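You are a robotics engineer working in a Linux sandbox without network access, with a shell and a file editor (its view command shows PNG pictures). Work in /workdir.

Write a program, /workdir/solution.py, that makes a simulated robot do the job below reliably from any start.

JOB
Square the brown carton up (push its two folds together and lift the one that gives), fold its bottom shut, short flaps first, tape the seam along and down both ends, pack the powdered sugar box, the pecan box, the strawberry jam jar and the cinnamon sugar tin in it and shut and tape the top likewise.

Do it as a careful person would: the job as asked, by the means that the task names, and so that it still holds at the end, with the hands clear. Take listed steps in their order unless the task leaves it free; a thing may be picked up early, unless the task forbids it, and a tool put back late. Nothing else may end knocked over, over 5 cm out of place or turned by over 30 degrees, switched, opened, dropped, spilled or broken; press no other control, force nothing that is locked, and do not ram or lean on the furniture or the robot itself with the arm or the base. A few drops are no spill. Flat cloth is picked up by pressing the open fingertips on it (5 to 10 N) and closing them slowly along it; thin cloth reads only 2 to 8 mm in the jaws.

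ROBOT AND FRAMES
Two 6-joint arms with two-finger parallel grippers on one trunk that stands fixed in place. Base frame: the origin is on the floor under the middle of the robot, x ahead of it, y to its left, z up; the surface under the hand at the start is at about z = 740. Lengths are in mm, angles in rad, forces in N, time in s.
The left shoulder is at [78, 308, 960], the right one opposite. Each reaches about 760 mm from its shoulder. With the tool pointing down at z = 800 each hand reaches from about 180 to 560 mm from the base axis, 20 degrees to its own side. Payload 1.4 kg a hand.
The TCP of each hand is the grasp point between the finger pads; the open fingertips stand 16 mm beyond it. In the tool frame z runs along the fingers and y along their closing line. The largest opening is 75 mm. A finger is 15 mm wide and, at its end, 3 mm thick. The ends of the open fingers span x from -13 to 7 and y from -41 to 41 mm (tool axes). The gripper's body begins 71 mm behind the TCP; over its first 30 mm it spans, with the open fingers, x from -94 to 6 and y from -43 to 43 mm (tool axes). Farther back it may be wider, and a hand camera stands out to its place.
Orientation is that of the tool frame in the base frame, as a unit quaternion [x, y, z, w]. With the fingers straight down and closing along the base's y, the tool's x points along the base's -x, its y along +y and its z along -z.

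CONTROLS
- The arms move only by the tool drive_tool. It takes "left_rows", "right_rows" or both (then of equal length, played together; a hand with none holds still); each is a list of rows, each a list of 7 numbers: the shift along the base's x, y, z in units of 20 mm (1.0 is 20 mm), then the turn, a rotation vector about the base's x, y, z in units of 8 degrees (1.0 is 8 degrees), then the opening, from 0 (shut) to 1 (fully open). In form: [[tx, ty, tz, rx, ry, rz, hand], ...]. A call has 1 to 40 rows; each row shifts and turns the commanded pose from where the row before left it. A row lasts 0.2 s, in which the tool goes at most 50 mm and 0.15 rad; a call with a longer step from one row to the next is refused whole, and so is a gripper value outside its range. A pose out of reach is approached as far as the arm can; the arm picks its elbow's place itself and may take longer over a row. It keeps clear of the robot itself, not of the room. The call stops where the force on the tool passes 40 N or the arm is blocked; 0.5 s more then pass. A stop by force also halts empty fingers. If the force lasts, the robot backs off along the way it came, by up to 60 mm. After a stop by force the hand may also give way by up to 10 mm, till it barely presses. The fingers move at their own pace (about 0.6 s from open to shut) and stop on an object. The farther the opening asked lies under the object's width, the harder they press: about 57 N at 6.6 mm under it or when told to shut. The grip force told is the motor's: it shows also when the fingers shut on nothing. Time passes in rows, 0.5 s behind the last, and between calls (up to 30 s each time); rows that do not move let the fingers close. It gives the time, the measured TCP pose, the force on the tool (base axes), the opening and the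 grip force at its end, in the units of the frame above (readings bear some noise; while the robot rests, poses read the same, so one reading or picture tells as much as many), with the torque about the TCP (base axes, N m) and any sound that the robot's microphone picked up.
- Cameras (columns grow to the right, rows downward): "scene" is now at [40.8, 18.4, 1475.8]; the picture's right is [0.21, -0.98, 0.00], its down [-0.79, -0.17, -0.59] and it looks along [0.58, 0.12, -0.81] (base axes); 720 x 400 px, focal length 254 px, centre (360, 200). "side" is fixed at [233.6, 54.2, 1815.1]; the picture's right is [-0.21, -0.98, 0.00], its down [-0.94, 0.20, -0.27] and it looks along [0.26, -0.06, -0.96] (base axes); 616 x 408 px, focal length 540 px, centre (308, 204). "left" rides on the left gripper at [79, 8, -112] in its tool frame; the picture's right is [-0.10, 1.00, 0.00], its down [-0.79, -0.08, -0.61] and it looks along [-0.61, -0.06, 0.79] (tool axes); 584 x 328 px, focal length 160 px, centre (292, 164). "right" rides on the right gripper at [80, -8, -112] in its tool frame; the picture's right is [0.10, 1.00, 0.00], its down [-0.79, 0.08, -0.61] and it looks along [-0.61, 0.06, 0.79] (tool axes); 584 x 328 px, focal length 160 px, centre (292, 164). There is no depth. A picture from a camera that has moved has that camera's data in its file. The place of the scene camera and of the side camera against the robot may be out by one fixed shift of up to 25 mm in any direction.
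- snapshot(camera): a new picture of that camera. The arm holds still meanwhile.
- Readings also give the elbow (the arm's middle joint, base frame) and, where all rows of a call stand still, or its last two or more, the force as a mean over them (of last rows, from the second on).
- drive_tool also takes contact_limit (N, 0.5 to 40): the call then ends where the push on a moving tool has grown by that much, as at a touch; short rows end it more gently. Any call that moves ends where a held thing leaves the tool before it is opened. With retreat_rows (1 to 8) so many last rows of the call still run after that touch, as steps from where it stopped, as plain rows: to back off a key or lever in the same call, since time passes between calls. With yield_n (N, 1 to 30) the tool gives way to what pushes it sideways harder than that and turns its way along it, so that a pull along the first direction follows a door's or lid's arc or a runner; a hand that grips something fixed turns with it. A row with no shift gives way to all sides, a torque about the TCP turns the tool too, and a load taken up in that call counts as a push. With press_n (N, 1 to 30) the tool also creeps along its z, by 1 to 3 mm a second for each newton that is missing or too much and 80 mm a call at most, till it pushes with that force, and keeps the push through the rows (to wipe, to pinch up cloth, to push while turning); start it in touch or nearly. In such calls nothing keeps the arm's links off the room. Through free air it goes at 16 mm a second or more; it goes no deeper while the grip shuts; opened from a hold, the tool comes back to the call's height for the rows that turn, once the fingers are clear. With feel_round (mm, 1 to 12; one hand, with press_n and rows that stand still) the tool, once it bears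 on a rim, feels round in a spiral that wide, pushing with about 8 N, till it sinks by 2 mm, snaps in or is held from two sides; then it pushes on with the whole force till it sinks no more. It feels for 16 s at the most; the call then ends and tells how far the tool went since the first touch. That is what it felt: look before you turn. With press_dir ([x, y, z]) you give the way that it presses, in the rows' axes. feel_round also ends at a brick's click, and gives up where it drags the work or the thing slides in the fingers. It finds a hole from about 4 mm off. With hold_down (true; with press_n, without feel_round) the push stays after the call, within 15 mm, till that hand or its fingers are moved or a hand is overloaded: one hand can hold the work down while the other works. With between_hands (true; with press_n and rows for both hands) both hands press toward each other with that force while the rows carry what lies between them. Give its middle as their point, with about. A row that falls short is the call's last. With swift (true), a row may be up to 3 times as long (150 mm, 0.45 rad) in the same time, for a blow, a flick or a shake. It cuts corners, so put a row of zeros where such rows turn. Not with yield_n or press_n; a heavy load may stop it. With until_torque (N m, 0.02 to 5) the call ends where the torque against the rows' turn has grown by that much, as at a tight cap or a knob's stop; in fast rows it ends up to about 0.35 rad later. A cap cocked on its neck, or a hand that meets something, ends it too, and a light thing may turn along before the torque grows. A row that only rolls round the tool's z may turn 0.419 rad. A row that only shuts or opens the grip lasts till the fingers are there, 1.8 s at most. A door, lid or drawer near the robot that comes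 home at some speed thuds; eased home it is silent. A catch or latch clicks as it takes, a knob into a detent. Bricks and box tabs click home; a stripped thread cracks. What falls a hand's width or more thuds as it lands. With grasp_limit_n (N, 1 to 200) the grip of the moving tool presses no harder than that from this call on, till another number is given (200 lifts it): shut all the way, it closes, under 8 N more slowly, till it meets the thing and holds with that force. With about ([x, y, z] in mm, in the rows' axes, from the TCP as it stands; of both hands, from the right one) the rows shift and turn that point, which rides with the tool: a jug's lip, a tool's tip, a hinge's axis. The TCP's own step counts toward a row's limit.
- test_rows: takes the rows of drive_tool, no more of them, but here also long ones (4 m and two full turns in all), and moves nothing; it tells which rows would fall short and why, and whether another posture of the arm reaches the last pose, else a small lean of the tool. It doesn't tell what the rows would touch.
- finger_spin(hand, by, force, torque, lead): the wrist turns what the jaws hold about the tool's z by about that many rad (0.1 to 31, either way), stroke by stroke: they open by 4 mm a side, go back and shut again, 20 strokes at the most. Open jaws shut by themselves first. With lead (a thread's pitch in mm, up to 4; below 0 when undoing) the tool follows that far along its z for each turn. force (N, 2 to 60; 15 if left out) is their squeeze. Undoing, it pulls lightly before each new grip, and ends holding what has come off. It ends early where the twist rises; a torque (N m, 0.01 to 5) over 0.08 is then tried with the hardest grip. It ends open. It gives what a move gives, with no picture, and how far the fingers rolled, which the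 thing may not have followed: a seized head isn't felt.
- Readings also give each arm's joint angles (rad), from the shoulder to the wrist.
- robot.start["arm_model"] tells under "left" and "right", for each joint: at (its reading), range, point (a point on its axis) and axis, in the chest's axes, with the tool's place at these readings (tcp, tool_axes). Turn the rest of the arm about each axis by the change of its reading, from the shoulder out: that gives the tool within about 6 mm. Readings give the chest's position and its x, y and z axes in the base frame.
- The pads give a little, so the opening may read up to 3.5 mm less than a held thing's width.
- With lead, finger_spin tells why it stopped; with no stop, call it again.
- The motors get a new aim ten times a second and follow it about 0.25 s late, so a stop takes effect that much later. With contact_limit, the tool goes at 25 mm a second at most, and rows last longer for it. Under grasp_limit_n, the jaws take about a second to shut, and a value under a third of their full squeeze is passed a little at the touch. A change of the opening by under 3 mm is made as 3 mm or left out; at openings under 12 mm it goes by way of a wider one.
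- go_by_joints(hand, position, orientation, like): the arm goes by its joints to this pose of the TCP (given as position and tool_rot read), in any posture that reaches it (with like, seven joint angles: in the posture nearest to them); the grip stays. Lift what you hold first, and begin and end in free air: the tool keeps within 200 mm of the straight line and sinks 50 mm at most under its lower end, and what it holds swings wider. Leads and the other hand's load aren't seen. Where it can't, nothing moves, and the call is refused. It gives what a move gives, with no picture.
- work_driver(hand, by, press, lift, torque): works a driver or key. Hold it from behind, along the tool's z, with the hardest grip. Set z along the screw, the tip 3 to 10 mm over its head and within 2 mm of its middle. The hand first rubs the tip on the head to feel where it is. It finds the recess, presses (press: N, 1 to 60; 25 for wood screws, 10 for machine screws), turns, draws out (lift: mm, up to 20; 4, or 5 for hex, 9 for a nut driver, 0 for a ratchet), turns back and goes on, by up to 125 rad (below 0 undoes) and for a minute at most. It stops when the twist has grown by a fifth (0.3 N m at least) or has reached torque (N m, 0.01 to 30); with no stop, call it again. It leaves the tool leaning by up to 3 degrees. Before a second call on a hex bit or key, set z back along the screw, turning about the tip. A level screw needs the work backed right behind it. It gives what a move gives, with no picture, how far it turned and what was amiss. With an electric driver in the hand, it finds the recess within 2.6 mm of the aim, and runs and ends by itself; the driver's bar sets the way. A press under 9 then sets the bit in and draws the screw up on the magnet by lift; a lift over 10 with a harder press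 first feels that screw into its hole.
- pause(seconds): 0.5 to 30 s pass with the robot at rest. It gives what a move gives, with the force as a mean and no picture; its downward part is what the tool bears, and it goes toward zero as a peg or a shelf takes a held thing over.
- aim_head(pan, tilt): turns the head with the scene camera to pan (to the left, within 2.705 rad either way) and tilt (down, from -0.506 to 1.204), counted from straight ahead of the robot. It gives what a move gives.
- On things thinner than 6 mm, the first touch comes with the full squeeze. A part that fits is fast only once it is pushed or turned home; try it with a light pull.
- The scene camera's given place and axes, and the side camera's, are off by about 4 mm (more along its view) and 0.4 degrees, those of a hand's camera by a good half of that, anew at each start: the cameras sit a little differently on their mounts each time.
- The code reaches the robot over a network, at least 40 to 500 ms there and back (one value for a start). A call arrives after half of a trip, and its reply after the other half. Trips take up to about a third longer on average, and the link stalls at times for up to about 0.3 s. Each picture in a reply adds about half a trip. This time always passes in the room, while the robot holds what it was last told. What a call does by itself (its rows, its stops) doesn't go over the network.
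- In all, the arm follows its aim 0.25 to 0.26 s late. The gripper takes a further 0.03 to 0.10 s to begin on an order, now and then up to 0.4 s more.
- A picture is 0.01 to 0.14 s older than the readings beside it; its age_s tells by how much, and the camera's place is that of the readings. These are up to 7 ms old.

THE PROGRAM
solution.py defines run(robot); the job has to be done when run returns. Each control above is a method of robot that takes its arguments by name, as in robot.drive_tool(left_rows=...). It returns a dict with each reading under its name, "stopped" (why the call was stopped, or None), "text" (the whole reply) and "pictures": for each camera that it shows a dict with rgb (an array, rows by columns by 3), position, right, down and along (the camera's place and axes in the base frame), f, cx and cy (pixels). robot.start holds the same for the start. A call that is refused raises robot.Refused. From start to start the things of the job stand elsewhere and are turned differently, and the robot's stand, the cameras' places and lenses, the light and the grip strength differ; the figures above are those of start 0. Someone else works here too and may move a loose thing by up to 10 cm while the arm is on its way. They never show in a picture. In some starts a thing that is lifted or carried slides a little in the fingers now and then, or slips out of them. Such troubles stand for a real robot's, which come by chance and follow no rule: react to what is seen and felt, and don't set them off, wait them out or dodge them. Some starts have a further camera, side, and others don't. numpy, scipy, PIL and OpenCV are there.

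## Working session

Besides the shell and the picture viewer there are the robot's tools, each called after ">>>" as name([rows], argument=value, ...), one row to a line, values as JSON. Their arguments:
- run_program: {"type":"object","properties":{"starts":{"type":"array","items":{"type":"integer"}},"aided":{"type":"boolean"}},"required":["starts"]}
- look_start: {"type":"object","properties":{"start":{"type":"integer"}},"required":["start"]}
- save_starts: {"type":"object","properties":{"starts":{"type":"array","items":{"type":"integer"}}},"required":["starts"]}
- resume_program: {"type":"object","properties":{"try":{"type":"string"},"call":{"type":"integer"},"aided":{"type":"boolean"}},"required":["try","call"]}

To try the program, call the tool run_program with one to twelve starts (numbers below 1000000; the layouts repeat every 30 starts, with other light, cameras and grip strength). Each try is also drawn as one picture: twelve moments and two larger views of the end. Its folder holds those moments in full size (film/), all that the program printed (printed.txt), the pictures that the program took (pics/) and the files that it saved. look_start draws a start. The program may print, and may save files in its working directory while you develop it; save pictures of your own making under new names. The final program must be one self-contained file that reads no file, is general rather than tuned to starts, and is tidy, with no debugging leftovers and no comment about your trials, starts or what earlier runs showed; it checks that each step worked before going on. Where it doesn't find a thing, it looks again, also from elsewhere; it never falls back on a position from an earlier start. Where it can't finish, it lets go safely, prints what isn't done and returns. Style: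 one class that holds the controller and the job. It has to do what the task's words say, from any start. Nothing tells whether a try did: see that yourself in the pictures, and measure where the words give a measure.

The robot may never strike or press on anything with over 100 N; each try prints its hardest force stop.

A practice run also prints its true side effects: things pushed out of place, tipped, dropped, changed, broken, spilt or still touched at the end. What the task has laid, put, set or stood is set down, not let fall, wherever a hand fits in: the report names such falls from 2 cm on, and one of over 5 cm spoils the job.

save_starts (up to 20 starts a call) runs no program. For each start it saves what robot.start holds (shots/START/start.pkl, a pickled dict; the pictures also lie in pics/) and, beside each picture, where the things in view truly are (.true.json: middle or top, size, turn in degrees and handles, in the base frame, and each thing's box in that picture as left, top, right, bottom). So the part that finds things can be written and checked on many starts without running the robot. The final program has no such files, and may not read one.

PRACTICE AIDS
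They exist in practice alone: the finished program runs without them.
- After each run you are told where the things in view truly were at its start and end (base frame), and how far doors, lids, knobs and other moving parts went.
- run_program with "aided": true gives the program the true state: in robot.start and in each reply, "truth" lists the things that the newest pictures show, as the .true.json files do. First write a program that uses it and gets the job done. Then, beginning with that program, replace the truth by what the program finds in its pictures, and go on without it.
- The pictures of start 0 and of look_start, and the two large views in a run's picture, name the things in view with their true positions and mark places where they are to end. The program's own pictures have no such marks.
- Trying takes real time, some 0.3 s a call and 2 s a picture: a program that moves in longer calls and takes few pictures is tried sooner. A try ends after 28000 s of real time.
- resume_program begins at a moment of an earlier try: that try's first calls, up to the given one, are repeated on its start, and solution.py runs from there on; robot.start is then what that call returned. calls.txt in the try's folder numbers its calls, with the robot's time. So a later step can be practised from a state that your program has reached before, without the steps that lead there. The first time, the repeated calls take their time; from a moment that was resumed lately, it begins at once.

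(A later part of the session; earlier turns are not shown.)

View /workdir/view/a.png

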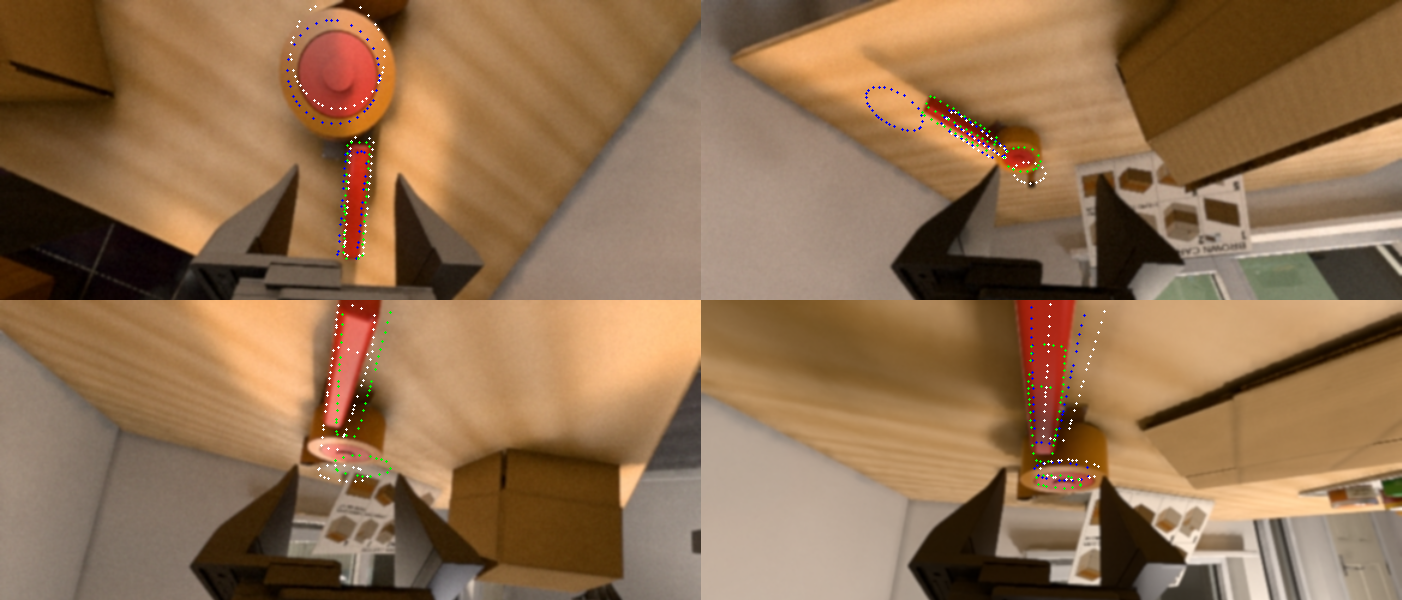

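```bash
cd /workdir; ls; wc -l src/*.py
```

```text
dev
pics
runs
shots
solution.py
src
src_090
src_091
src_092
src_093
start0
tools
view
   233 src/a_head.py
   351 src/b_ctl.py
   226 src/c_see.py
   257 src/c_things.py
   307 src/d_open.py
   116 src/e_flaps.py
   180 src/f_tape.py
    82 src/g_flip.py
   146 src/h_pack.py
    86 src/z_main.py
  1984 total
```

```bash
cd /workdir; cat src/a_head.py src/b_ctl.py
```

```text
"""Squares a flat carton, folds and tapes its bottom, packs four things, and shuts and tapes its top.

Lengths are in mm, angles in degrees and forces in N, all in the robot's base frame. In the
carton's own frame X runs along its length to the right, Y away from the robot and z up.
"""
import math
from itertools import product
from types import SimpleNamespace as Record

import cv2
import numpy as np
from scipy.linalg import block_diag
from scipy.ndimage import map_coordinates
from scipy.spatial.transform import Rotation


class Trouble(Exception):
    """A step has not gone as it should."""


def vec(*parts):
    return np.array(parts, float)


def unit(v):
    return np.asarray(v, float) / np.linalg.norm(v)


def sin(angle):
    return math.sin(math.radians(angle))


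def cos(angle):
    return math.cos(math.radians(angle))


def atan2(y, x):
    return math.degrees(math.atan2(y, x))


def wrap(angle, period=360):
    return (angle + period / 2) % period - period / 2


def rot_x(a):
    return np.array([[1, 0, 0], [0, cos(a), -sin(a)], [0, sin(a), cos(a)]])


def rot_y(a):
    return np.array([[cos(a), 0, sin(a)], [0, 1, 0], [-sin(a), 0, cos(a)]])


def rot_z(a):
    return np.array([[cos(a), -sin(a), 0], [sin(a), cos(a), 0], [0, 0, 1]])


def turn_of(rot):
    """The rotation vector of a matrix, in degrees."""
    return np.degrees(Rotation.from_matrix(rot).as_rotvec())


def turned(turn):
    """The matrix of a rotation vector in degrees."""
    return Rotation.from_rotvec(np.radians(turn)).as_matrix()


def frame(z, x):
    """Axes with the given z, and x as near to the given one as can be."""
    z = unit(z)
    x = unit(x - z * (x @ z))
    return np.column_stack([x, np.cross(z, x), z])


def tool(heading, tilt, camera):
    """Fingers down, the camera toward one heading, then the tips swung by tilt toward another."""
    return rot_z(heading) @ rot_y(-tilt) @ rot_z(camera - heading) @ np.diag([1., -1, -1])


def way(point=None, rot=None, at=(0, 0, 0), grip=None, force=None):
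    """A waypoint: the tool's own point `at` comes to `point` and pushes there with `force`.

    What is left out stays as it was.
    """
    return Record(point=point, rot=rot, at=vec(*at), grip=grip, force=force)


def changed(record, **changes):
    return Record(**{**vars(record), **changes})


def moved(w, shift=0, **changes):
    return changed(w, **{'point': w.point + shift, **changes})


def block(origin, rot, low, high):
    """A solid box as (middle, axes, half sizes)."""
    low, high = vec(*low), vec(*high)
    return origin + rot @ (low + high) / 2, rot, np.abs(high - low) / 2


def edge_points(middle, axes, half):
    """Points along the edges of a box."""
    grid = np.array(list(product(*(np.linspace(-h, h, math.ceil(h / 9) + 1) for h in half))))
    return middle + grid[(np.abs(grid) >= half - 1e-6).sum(1) >= 2] @ axes.T


def box_plates(middle, axes, half):
    """The faces of a box. A plate is its middle, two half sides, and a row that is 1 for a disc."""
    sides = axes.T * half[:, None]
    return np.array([(middle + sign * sides[k], sides[k - 1], sides[k - 2], ZERO)
                     for k in range(3) for sign in (1, -1)])


def disc_plates(middle, axes, radius):
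    """A disc across the z of the axes."""
    return np.array([(middle, axes[:, 0] * radius, axes[:, 1] * radius, vec(1, 1, 1))])


def placed(plates, origin, axes):
    """Plates that are given in a frame with this origin and these axes."""
    result = plates.copy()
    result[:, :3] = plates[:, :3] @ axes.T
    result[:, 0] += origin
    return result


def shifted(plates, pivot, move):
    """Plates turned about a pivot and shifted; the move is a shift and a rotation vector."""
    rot = turned(move[3:])
    return placed(plates, pivot - rot @ pivot + move[:3], rot)


def tube_plates(middle, axes, shear, upper, lower):
    """The carton's outer faces: four walls round the z of the axes, then the flaps at both ends."""
    x, y, z = axes.T
    slant, right, corner = x * cos(shear) + y * sin(shear), x * sin(shear) - y * cos(shear), CARD * sin(shear)
    walls = dict(left=(-100 * x, -right, slant, 70, 54.5), right=(100 * x, right, slant, 70, 54.5),
                 near=(-70 * slant, -y, x, 100, 56.5), far=(70 * slant, y, x, 100, 56.5))
    plates = [(middle + place + out * CARD, side * (half + corner), z * high, ZERO)
              for place, out, side, half, high in walls.values()]
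    for sign, flaps in ((1, upper), (-1, lower)):
        for name, (place, out, side, half, high) in walls.items():
            reach = (sign * z * cos(flaps[name]) - out * sin(flaps[name])) * (high + 14.5) / 2
            plates.append((middle + place + out * CARD + sign * z * high + reach, side * half, reach, ZERO))
    return np.array(plates)


def first_hit(plates, origin, rays):
    """How far along each ray the nearest plate lies, and which one it is."""
    sides = np.stack([plates[:, 1], plates[:, 2], np.cross(plates[:, 1], plates[:, 2])], 2)
    dual = np.linalg.inv(sides)
    start, run = dual @ (origin - plates[:, 0])[:, :, None], dual @ rays.T
    far = -start[:, 2] / (run[:, 2] + 1e-15)
    a, b = (np.abs(start[:, k] + far * run[:, k]) for k in (0, 1))
    inside = np.where(plates[:, 3, :1] > 0, np.hypot(a, b), np.maximum(a, b)) <= 1
    far = np.where(inside & (far > 12), far, 1e6)
    return far.min(0), far.argmin(0)


UP, ZERO, LEVEL = vec(0, 0, 1), vec(0, 0, 0), np.eye(3)
TABLE = 740.
HANDS = ('left', 'right')

# The arms: joint ranges, joint stiffness (N m/rad), the tool's axes at the wrist, the fingertips.
LOW, HIGH = vec(-148, -88, 2, -88, -88, -118), vec(148, 118, 168, 88, 88, 118)
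LOWEST_AIM = LOW + vec(1, 1, 16, .5, .5, .5)
STIFFNESS = vec(80, 80, 80, 10, 10, 10)
FARTHEST_LEAD = 100.
FLANGE = rot_y(90)
TIP = vec(-3, 0, 16)
OPEN = 75.

# The carton, between its creases, and the thickness of its card.
LENGTH, WIDTH, FLAP, CARD = 204., 144., 71.5, 3.8
HINGE_INVERTED, HINGE_UPRIGHT = 178.5, 109.
SIDES = ('left', 'right', 'near', 'far')
STRAIGHT, SHUT = dict.fromkeys(SIDES, 0), dict.fromkeys(SIDES, 90)

# The tape gun as it lies, x along its handle toward the roller: its parts and the roller's middle.
GUN_PARTS = (((-153, -28, 16), (-20, -6, 42)), ((-21, -46, 0), (87, 62, 58)),
             ((87, -63, 0), (154, -22, 58)))
ROLLER = vec(143, -52, 29)

# Its red handle and core, and the tool's pose on the handle for taping and for just moving it.
GUN_RED = np.vstack([box_plates(*block(ZERO, LEVEL, (-153, -28, 14), (-27, -7, 44))),
                     disc_plates(vec(33, 8, 54), LEVEL, 37.5)])
TAPING_HOLD = way(vec(-50, -17, 29), rot_y(-22) @ frame(-UP, vec(1, 0, 0)))
MOVING_HOLD = way(vec(-68, -17, 29), tool(0, 42, 180))

# Things by name: size, the radius of a round one's label, its tint, and after what turn it looks the same.
THINGS = {'powdered sugar box': ((50, 80, 36), 0, 'blue', 180), 'pecan box': ((48, 76, 32), 0, 'green', 180),
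          'strawberry jam jar': ((50, 50, 44), 19, 'white', 0), 'cinnamon sugar tin': ((55, 55, 40), 22.5, 'red', 0),
          'tray': ((202, 202, 10), 0, 'white', 90), 'tape gun': ((307, 125, 58), 0, 'red', 360)}

# Blends of log red, green and blue in which things stand out from whatever is round them.
TINTS = dict(card=(-.4, -.4, -.2), blue=(-.6, 0, .6), green=(-.6, 1, -.4), red=(1, -1, 0), white=(-.5, -.2, .7),
             tape=(.7, 0, -.7))

# The head's pan and tilt (rad) for the work, and for looking elsewhere.
GLANCES = ((-.25, .95), (.25, 1.1), (-.6, .8))

# Edges: how many directions are told apart, the slope of a faint one, and the grey level lost in grain.
DIRECTIONS, FAINT, DARK = 12, .012, 50

# How far off the scene camera's pose and the joints' zeros may be, and a hand besides that.
SCENE_DOUBT, JOINT_DOUBT = (15, 15, 15, .4, .4, .4), (.8, .8, 1.2, 2, 2, 3.5)
HAND_DOUBT = vec(3, 3, 3, .9, .9, .9)


class Packer:
    """The controller of both arms, the cameras' measurements and the job."""

    def __init__(self, robot):
        self.robot = robot
        self.reply = robot.start
        self.arm = {}
        for hand, side in zip(HANDS, (1, -1)):
            arm = self.arm[hand] = Record(
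                side=side, base=vec(*self.reply['chest position']) + vec(60, 300 * side, 0),
                grip=min(OPEN, self.reply[hand + '_grip_width']), at=ZERO, bias=ZERO, offset=np.zeros(6),
                weight=None, cargo=[], outline=[], trim=np.zeros(6))
            self.take_over(hand)
        self.scene_error = np.zeros(6)
        self.doubt = np.diag(np.square(SCENE_DOUBT + JOINT_DOUBT * 2))
        *self.things, self.tray, self.gun = (
            Record(name=name, size=vec(*size), disc=disc, tint=tint, period=period, foot=None, yaw=0,
                   held=None, done=False, grasp=None, relay=None) for name, (size, disc, tint, period) in THINGS.items())
        for thing, end in zip(self.things, (-1, 1, -1, 1)):
            thing.end = end
        self.gun.home = self.gun.rest = self.gun.hold = None
        self.edge = self.carton = self.spot = None
        self.shapes, self.views, self.folded = {}, {}, []
        self.sealed = self.attempt = self.lost = self.veer = 0

    # ------------------------------------------------------------------ the arms' model

    def solve(self, hand, point, rot):
        """The joint angles for a TCP pose, and how many degrees they keep from their limits."""
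        wrist = point - rot @ vec(44, 0, 166.3) - self.arm[hand].base
        yaw = atan2(wrist[1], wrist[0])
        local = rot_z(-yaw) @ rot @ FLANGE.T
        swing = math.degrees(math.asin(np.clip(local[1, 0], -1, 1)))
        pitch = wrap(atan2(-local[2, 0], local[0, 0]) - 60) + 60
        rest = rot_z(-swing) @ rot_y(-pitch) @ local
        out = math.hypot(wrist[0], wrist[1]) - 20 - 74 * cos(pitch)
        up = wrist[2] + 74 * sin(pitch)
        span, upper, fore = math.hypot(out, up), 264, 252.3
        bend = math.degrees(math.acos(np.clip(
            (span ** 2 - upper ** 2 - fore ** 2) / (2 * upper * fore), -1, 1)))
        shoulder = atan2(out, up) - atan2(fore * sin(bend), upper + fore * cos(bend))
        elbow = bend + 13.76
        q = vec(yaw, shoulder, elbow, pitch + 90 - shoulder - elbow, swing,
                atan2(rest[2, 1], rest[1, 1]))
        stretch = bend - 10 - max(0, span - upper - fore)
        motors = q - self.arm[hand].offset
        return q, min((motors - LOW).min(), (HIGH - motors).min(), stretch / 2, 160 - elbow)

    def forward(self, hand, q):
        """The TCP pose for these joint angles, with each joint's place and axis."""
        place, rot, places, axes = self.arm[hand].base, LEVEL, [], []
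        chain = ((rot_z, 2, 0, (20, 0, 0)), (rot_y, 1, 0, (0, 0, 264)),
                 (rot_y, 1, -90, (245, 0, 60)), (rot_y, 1, 0, (74, 0, 0)),
                 (rot_z, 2, 0, (0, 0, 0)), (rot_x, 0, 0, (166.3, 0, -44)))
        for angle, (about, axis, zero, link) in zip(q, chain):
            places.append(place)
            axes.append(rot[:, axis])
            rot = rot @ about(angle + zero)
            place = place + rot @ link
        return place, rot @ FLANGE, np.array(places), np.array(axes)

    def torques(self, hand, q, force, at):
        """The joint torques (N m) that push with a force at a point of the tool."""
        point, rot, places, axes = self.forward(hand, q)
        return np.cross(axes, point + rot @ at - places) @ force / 1000

    def lag(self, hand, q, torque):
        """How far each joint trails its command for friction, and how far it sags."""
        point, rot, places, axes = self.forward(hand, q)
        middles = [*(places[1:4] + places[2:5]) / 2, point + rot @ vec(-40, 0, -115)]
        masses = (1.3, 1., .5, 1.)
        lever = np.zeros(6)
        for j in (1, 2, 3):
            arm = sum(m * (c - places[j]) for m, c in zip(masses[j - 1:], middles[j - 1:]))
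            lever[j] = np.cross(arm, -UP) @ axes[j] / 1000
        friction = vec(.33, .77, .26, 1.23, 1, .89)
        friction += vec(0, .95, 1.45, 2.25, 0, 0) * np.abs(lever - torque / 9.8)
        return friction, vec(0, -.35 * lever[1], -.1, 0, 0, 0)

    # ------------------------------------------------------------------ moving

    def call(self, control, **arguments):
        reply = getattr(self.robot, control)(**arguments)
        if 'left_position' in reply:
            self.reply = reply
        return reply

    def reading(self, hand):
        """The TCP pose as the motors tell it."""
        return (vec(*self.reply[hand + '_position']),
                Rotation.from_quat(self.reply[hand + '_tool_rot']).as_matrix())

    def joints(self, hand):
        """The joint angles, put right by what the cameras have shown."""
        q, side = np.degrees(self.reply[hand + '_joint angles']), self.arm[hand].side
        return vec(-side * q[0], q[1], q[3], q[4], side * (q[5] - 90), -side * q[6]) + self.arm[hand].offset

    def pose(self, hand):
        """The TCP pose as it truly is."""
        point, rot = self.forward(hand, self.joints(hand))[:2]
        return point + self.arm[hand].bias, rot

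    def width(self, hand):
        return self.reply[hand + '_grip_width']

    def where(self, hand):
        """Where the hand's working point has got to."""
        point, rot = self.pose(hand)
        return point + rot @ self.arm[hand].at

    def aim(self, hand):
        """The waypoint that the hand was last sent to."""
        arm = self.arm[hand]
        point, rot = self.forward(hand, arm.q)[:2]
        return way(point + rot @ arm.at + arm.bias, rot, arm.at, arm.grip, arm.force)

    def take_over(self, hand):
        """Goes on from where the hand is, as the robot does after a stop."""
        arm = self.arm[hand]
        arm.q, arm.command, arm.force = self.joints(hand), self.reading(hand), ZERO
        arm.slack, arm.push, arm.trim = np.zeros(6), np.zeros(6), np.zeros(6)

    def posture(self, hand, w):
        return self.solve(hand, w.point - w.rot @ w.at - self.arm[hand].bias, w.rot)

    def leg(self, hand, start, end, shares, by_joints):
        """Joint angles along a straight leg, or along one that is straight in the joints."""
        first, last = self.posture(hand, start)[0], self.posture(hand, end)[0]
        if by_joints:
            return [first + (last - first) * u for u in shares]
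        origin = start.point + start.rot @ (end.at - start.at)
        turn = turn_of(end.rot @ start.rot.T)
        return [self.posture(hand, way(origin + (end.point - origin) * u,
                                       turned(turn * u) @ start.rot, end.at))[0] for u in shares]

    def go(self, pace=25, rows=1, rest=1, by_joints=False, squeeze=None, **ways):
        """Takes each named hand through its waypoints, in step; pace is in mm a row."""
        ways = {hand: w if isinstance(w, list) else [w] for hand, w in ways.items()}
        now = {hand: self.aim(hand) for hand in ways}
        plan = {hand: [] for hand in ways}
        for k in range(max(map(len, ways.values()))):
            goal, count = {}, rows
            for hand, stops in ways.items():
                w, old = stops[min(k, len(stops) - 1)], now[hand]
                given = {key: value for key, value in vars(w).items() if value is not None}
                goal[hand] = new = Record(**{**vars(old), **given})
                if w.point is None:
                    new.at = old.at
                poses = [self.forward(hand, q)[:2] for q in
                         self.leg(hand, old, new, np.linspace(0, 1, 5), by_joints)]
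                for (p0, r0), (p1, r1) in zip(poses, poses[1:]):
                    count = max(count, 4 * np.linalg.norm(p1 - p0) / pace,
                                4 * np.linalg.norm(turn_of(r1 @ r0.T)) / min(7, 2.5 + pace / 8))
                count = max(count, np.linalg.norm(new.force - old.force) / 2.5)
            count = math.ceil(count - 1e-3)
            shares = np.arange(1, count + 1) / count
            for hand, new in goal.items():
                old = now[hand]
                plan[hand] += [(q, new.grip, old.force + (new.force - old.force) * u, new.at)
                               for q, u in zip(self.leg(hand, old, new, shares, by_joints), shares)]
            now = goal
        self.play(plan, rest, squeeze)

    def row(self, hand, q, grip, force, at):
        """One row toward these joint angles, leading them by friction, sag and the wanted push."""
        arm = self.arm[hand]
        torque = self.torques(hand, q, force, at)
        if arm.weight:
            torque = torque + self.torques(hand, q, UP * arm.weight[0], arm.weight[1])
        push = np.degrees(torque / STIFFNESS)
        if force.any():
            lead = self.forward(hand, q + 1.15 * push)[0] - self.forward(hand, q)[0]
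            push = push * min(1, FARTHEST_LEAD / np.linalg.norm(lead))
        arm.slack = np.clip(arm.slack + (q - arm.q + .3 * (push - arm.push)) / .12, -1, 1)
        arm.trim = arm.trim * np.exp(-np.abs(q - arm.q) / 2)
        arm.q, arm.push, arm.grip, arm.force, arm.at = q, push, grip, force, at
        friction, sag = self.lag(hand, q, torque)
        wanted = q - arm.offset + arm.slack * friction + sag + arm.trim + push
        point, rot = self.forward(hand, np.clip(wanted, LOWEST_AIM, HIGH - .5))[:2]
        shift, turn = point - arm.command[0], turn_of(rot @ arm.command[1].T)
        share = min(1, 49 / (np.linalg.norm(shift) + 1e-9), 8.4 / (np.linalg.norm(turn) + 1e-9))
        arm.command = arm.command[0] + shift * share, turned(turn * share) @ arm.command[1]
        return [*map(float, shift * share / 20), *map(float, turn * share / 8), float(grip / OPEN)]

    def play(self, plan, rest, squeeze):
        """Sends a plan in calls of 40 rows at most. A flap that slips off a finger is no stop."""
        plan = {hand: steps + steps[-1:] * rest for hand, steps in plan.items()}
        limit = {} if squeeze is None else {'grasp_limit_n': squeeze}
        total, sent, slips = len(next(iter(plan.values()))), 0, 0
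        while sent < total:
            rows = {hand + '_rows': [self.row(hand, *step) for step in steps[sent:sent + 40]]
                    for hand, steps in plan.items()}
            stop = self.call('drive_tool', **rows, **limit)['stopped'] or ''
            lost = [hand for hand in HANDS if self.arm[hand].cargo and self.width(hand) < 12]
            if 'left the tool' in stop and slips < 3 and not lost:
                sent += int(stop.split('row')[1].split()[0].strip(':,')) - 1
                for hand in HANDS:
                    arm = self.arm[hand]
                    arm.command = self.reading(hand)
                    steps = plan.get(hand, [(arm.q, arm.grip, arm.force, arm.at)] * total)
                    plan[hand] = steps[:sent] + steps[sent:sent + 1] * 2 + steps[sent:]
                total, slips = total + 2, slips + 1
            elif stop or 'out of reach' in self.reply['text']:
                for hand in HANDS if stop else plan:
                    self.take_over(hand)
                raise Trouble(stop.split('(the')[0] or 'a pose is out of reach')
            elif lost:
                raise Trouble(f'the {lost[0]} hand has lost what it held')
            else:
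                sent += 40

    def settle(self, *hands):
        """Trims the command of hands in free air till they read what was asked."""
        for _ in range(3):
            plan = {}
            for hand in hands:
                arm = self.arm[hand]
                error = np.clip(arm.q, LOWEST_AIM + arm.offset + .5, HIGH + arm.offset - 1) - self.joints(hand)
                miss = np.linalg.norm(self.where(hand) - self.aim(hand).point)
                if miss > 2 or np.abs(error).max() > .7:
                    large, ahead = np.abs(error) > .15, error * arm.slack > .9 * np.abs(error)
                    arm.trim = np.where(large, np.where(ahead, np.clip(arm.trim + error, -4, 4), 0), arm.trim)
                    arm.slack = np.where(large, np.sign(error), arm.slack)
                    plan[hand] = [(arm.q, arm.grip, arm.force, arm.at)]
            if not plan:
                return
            self.play(plan, 2, None)

    def step(self, hand, shift, pace=15, **changes):
        self.go(pace, **{hand: moved(self.aim(hand), shift, **changes)})

    # ------------------------------------------------------------------ keeping clear

    def shape(self, hand, grip):
        """The hand as boxes and as points on them, in the tool's axes."""
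        half = round(grip / 6) * 3
        if (hand, half) not in self.shapes:
            rail, lens = 65 - half * .58, 8 * self.arm[hand].side
            parts = [((-94, -rail, -101), (6, rail, -71)), ((-77, -33, -200), (-11, 33, -101)),
                     ((-11, lens - 6, -140), (70, lens + 6, -118)),
                     ((70, lens - 14, -136), (103, lens + 14, -103))]
            points = [point for part in parts for point in edge_points(*block(ZERO, LEVEL, *part))]
            for side, back in product((1, -1), (0, 10, 20, 32, 45, 59, 73, 87)):
                wide, thick = 13 + .93 * max(0, back - 5), half + 3 + .2 * back
                points += [(x, side * thick, 16 - back) for x in np.linspace(-wide, 7, 3)]
                if back in (20, 45, 87):
                    parts.append(((-wide, side * half, 16 - back), (7, side * thick, 16 - back * .4)))
            self.shapes[hand, half] = parts, np.array(points)
        return self.shapes[hand, half]

    def hand_blocks(self, hand, w=None, cargo=True):
        """A hand and its forearm as an obstacle, where it is or at a waypoint."""
        w = w or self.aim(hand)
        point = w.point - w.rot @ w.at
        blocks = [block(point, w.rot, *part) for part in self.shape(hand, w.grip or 0)[0]]
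        places, axes = self.forward(hand, self.posture(hand, w)[0])[2:]
        for a, b in (places[2:4], places[3:5], (places[4] + axes[4] * 45, places[4] + axes[4] * 78)):
            blocks.append(block(a, frame(b - a, vec(.01, .02, 1)), (-42, -42, -20),
                                (42, 42, np.linalg.norm(b - a) + 20)))
        return blocks + [(point + w.rot @ middle, w.rot @ axes, half)
                         for middle, axes, half in self.arm[hand].cargo if cargo]

    def load(self, hand, blocks=(), weight=None):
        """Notes what the hand now carries: boxes of the room, and their weight with its point."""
        w, arm = self.aim(hand), self.arm[hand]
        point = w.point - w.rot @ w.at
        arm.cargo = [((middle - point) @ w.rot, w.rot.T @ axes, half) for middle, axes, half in blocks]
        arm.outline = [edge_points(*part) for part in arm.cargo]
        arm.weight = weight and (weight[0], (weight[1] - point) @ w.rot)

    @staticmethod
    def thing_block(thing):
        return block(thing.foot, rot_z(thing.yaw), thing.size * vec(-.5, -.5, 0), thing.size * vec(.5, .5, 1))

    def room(self, carton=True, but=None):
        """What stands about, as boxes: table, leaflet, trunk, tray, things, tape gun and carton."""
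        blocks = [block(ZERO, LEVEL, (self.edge, -900, 600), (1200, 900, TABLE)),
                  block(vec(self.edge + 400, 0, TABLE), rot_y(12), (0, -560, 0), (300, 200, 320)),
                  block(ZERO, LEVEL, (-200, -480, 925), (176, 480, 950))]
        blocks += [self.thing_block(thing) for thing in (self.tray, *self.things)
                   if thing is not but and not thing.held and not thing.done]
        if self.gun is not but and not self.gun.held:
            blocks += [block(self.gun.foot, rot_z(self.gun.yaw), *part) for part in GUN_PARTS]
        return blocks + (self.carton_blocks() if carton else [])

    @staticmethod
    def gaps(points, blocks):
        """Each point's distance from the nearest box, below 0 inside."""
        middles, axes, halves = map(np.array, zip(*blocks))
        out = np.abs((points[None] - middles[:, None]) @ axes) - halves[:, None]
        return (np.linalg.norm(np.maximum(out, 0), axis=2) + np.minimum(out.max(2), 0)).min(0)

    def clearance(self, hand, q, grip, blocks, bare=0, cargo=True):
        """The least gap between arm and boxes, leaving out so many mm of the fingertips."""
        point, rot, places, axes = self.forward(hand, q)
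        points = self.shape(hand, grip)[1]
        points = np.vstack([points[points[:, 2] <= 16 - bare], *self.arm[hand].outline * cargo])
        links = np.vstack([np.linspace(places[2], places[3], 7), places[4] + axes[4] * 62])
        gaps = self.gaps(np.vstack([point + self.arm[hand].bias + points @ rot.T, links]), blocks)
        return min(gaps[:-8].min(), (gaps[-8:] - (42, 40, 37, 33, 29, 25, 22, 36)).min())

    def rate(self, hand, ways, blocks=None, bare=25, floor=-1e9):
        """How well a hand can take these waypoints: the least of its reach and its clearance."""
        postures = [self.posture(hand, w) for w in ways]
        worth = min(1.5 * margin for _, margin in postures)
        for w, (q, _) in zip(ways, postures):
            if worth > floor and w.force is not None:
                led = q - self.arm[hand].offset + np.degrees(self.torques(hand, q, w.force, w.at) / STIFFNESS)
                worth = min(worth, 3 * (led - LOW).min() + 6, 3 * (HIGH - led).min() + 6)
            if worth > floor and blocks:
                worth = min(worth, self.clearance(hand, q, w.grip or 0, blocks, bare, False))
        return worth

    def choose(self, hand, options, blocks=None, bare=25, enough=20):
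        """The first option (name, waypoints) that rates well enough, else the best, with its rate."""
        best = (-1e9, None, None)
        for name, ways in options:
            worth = self.rate(hand, ways, blocks, bare, best[0])
            if worth > best[0]:
                best = (worth, name, ways)
                if worth >= enough:
                    break
        return best

    def travel(self, hand, goal, pace=40):
        """Goes to a waypoint in free air, round whatever is in the way."""
        self.arm[hand].bias = ZERO
        blocks = self.room() + self.hand_blocks(HANDS[hand == 'left'])
        start = self.aim(hand)
        goal = moved(goal, force=ZERO, grip=start.grip if goal.grip is None else goal.grip)
        first, last = self.posture(hand, start)[0], self.posture(hand, goal)[0]
        ends = [self.clearance(hand, q, goal.grip, blocks) for q in (first, last)]

        def raised(q, by):
            """The arm drawn up and in at its shoulder and elbow."""
            return q + vec(0, -by, -.2 * by, .2 * by, 0, 0)

        middle, best = (first + last) / 2, (-1e9, None)
        routes = [[]] + [[raised(middle, by)] for by in (8, 16, 26)]
        for by in (6, 14, 24):
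            routes += [[raised(first, by)], [raised(last, by)], [raised(first, by), raised(last, by)],
                       [raised(first, by), raised(middle, by + 10), raised(last, by)]]
        for route in routes:
            stops = [first, *route, last]
            path = np.vstack([np.linspace(a, b, 2 + int(np.abs(b - a).max() / 6))
                              for a, b in zip(stops, stops[1:])])
            points = np.array([self.forward(hand, q)[0] for q in path])
            worth = 0
            for q, point in zip(path, points):
                wanted = min(30, *(gap + .25 * np.linalg.norm(point - end) - 1
                                   for gap, end in zip(ends, points[[0, -1]])))
                worth = min(worth, self.clearance(hand, q, goal.grip, blocks) - wanted)
                if worth < best[0]:
                    break
            if worth > best[0]:
                best = (worth, route)
            if worth >= 0:
                break
        vias = [way(*self.forward(hand, q)[:2], grip=goal.grip, force=ZERO) for q in best[1]]
        self.go(pace, by_joints=True, **{hand: vias + [goal]})

    def aside(self, hand):
        """A place for a hand out of the scene camera's view of the work."""
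        side = self.arm[hand].side
        return way(vec(330, 440 * side, 990), tool(20 * side, 20, 180 + 20 * side))

    def park(self, *hands):
        for hand in hands:
            if np.linalg.norm(self.aim(hand).point - self.aside(hand).point) > 30:
                self.travel(hand, self.aside(hand))

    def let_go(self, **shifts):
        """Ends all pushing where these hands are, and draws them off by the given shifts."""
        here = {hand: changed(self.aim(hand), point=self.where(hand), force=ZERO) for hand in shifts}
        self.go(12, **{hand: [w, moved(w, shifts[hand] / 5), moved(w, shifts[hand])] for hand, w in here.items()})
```

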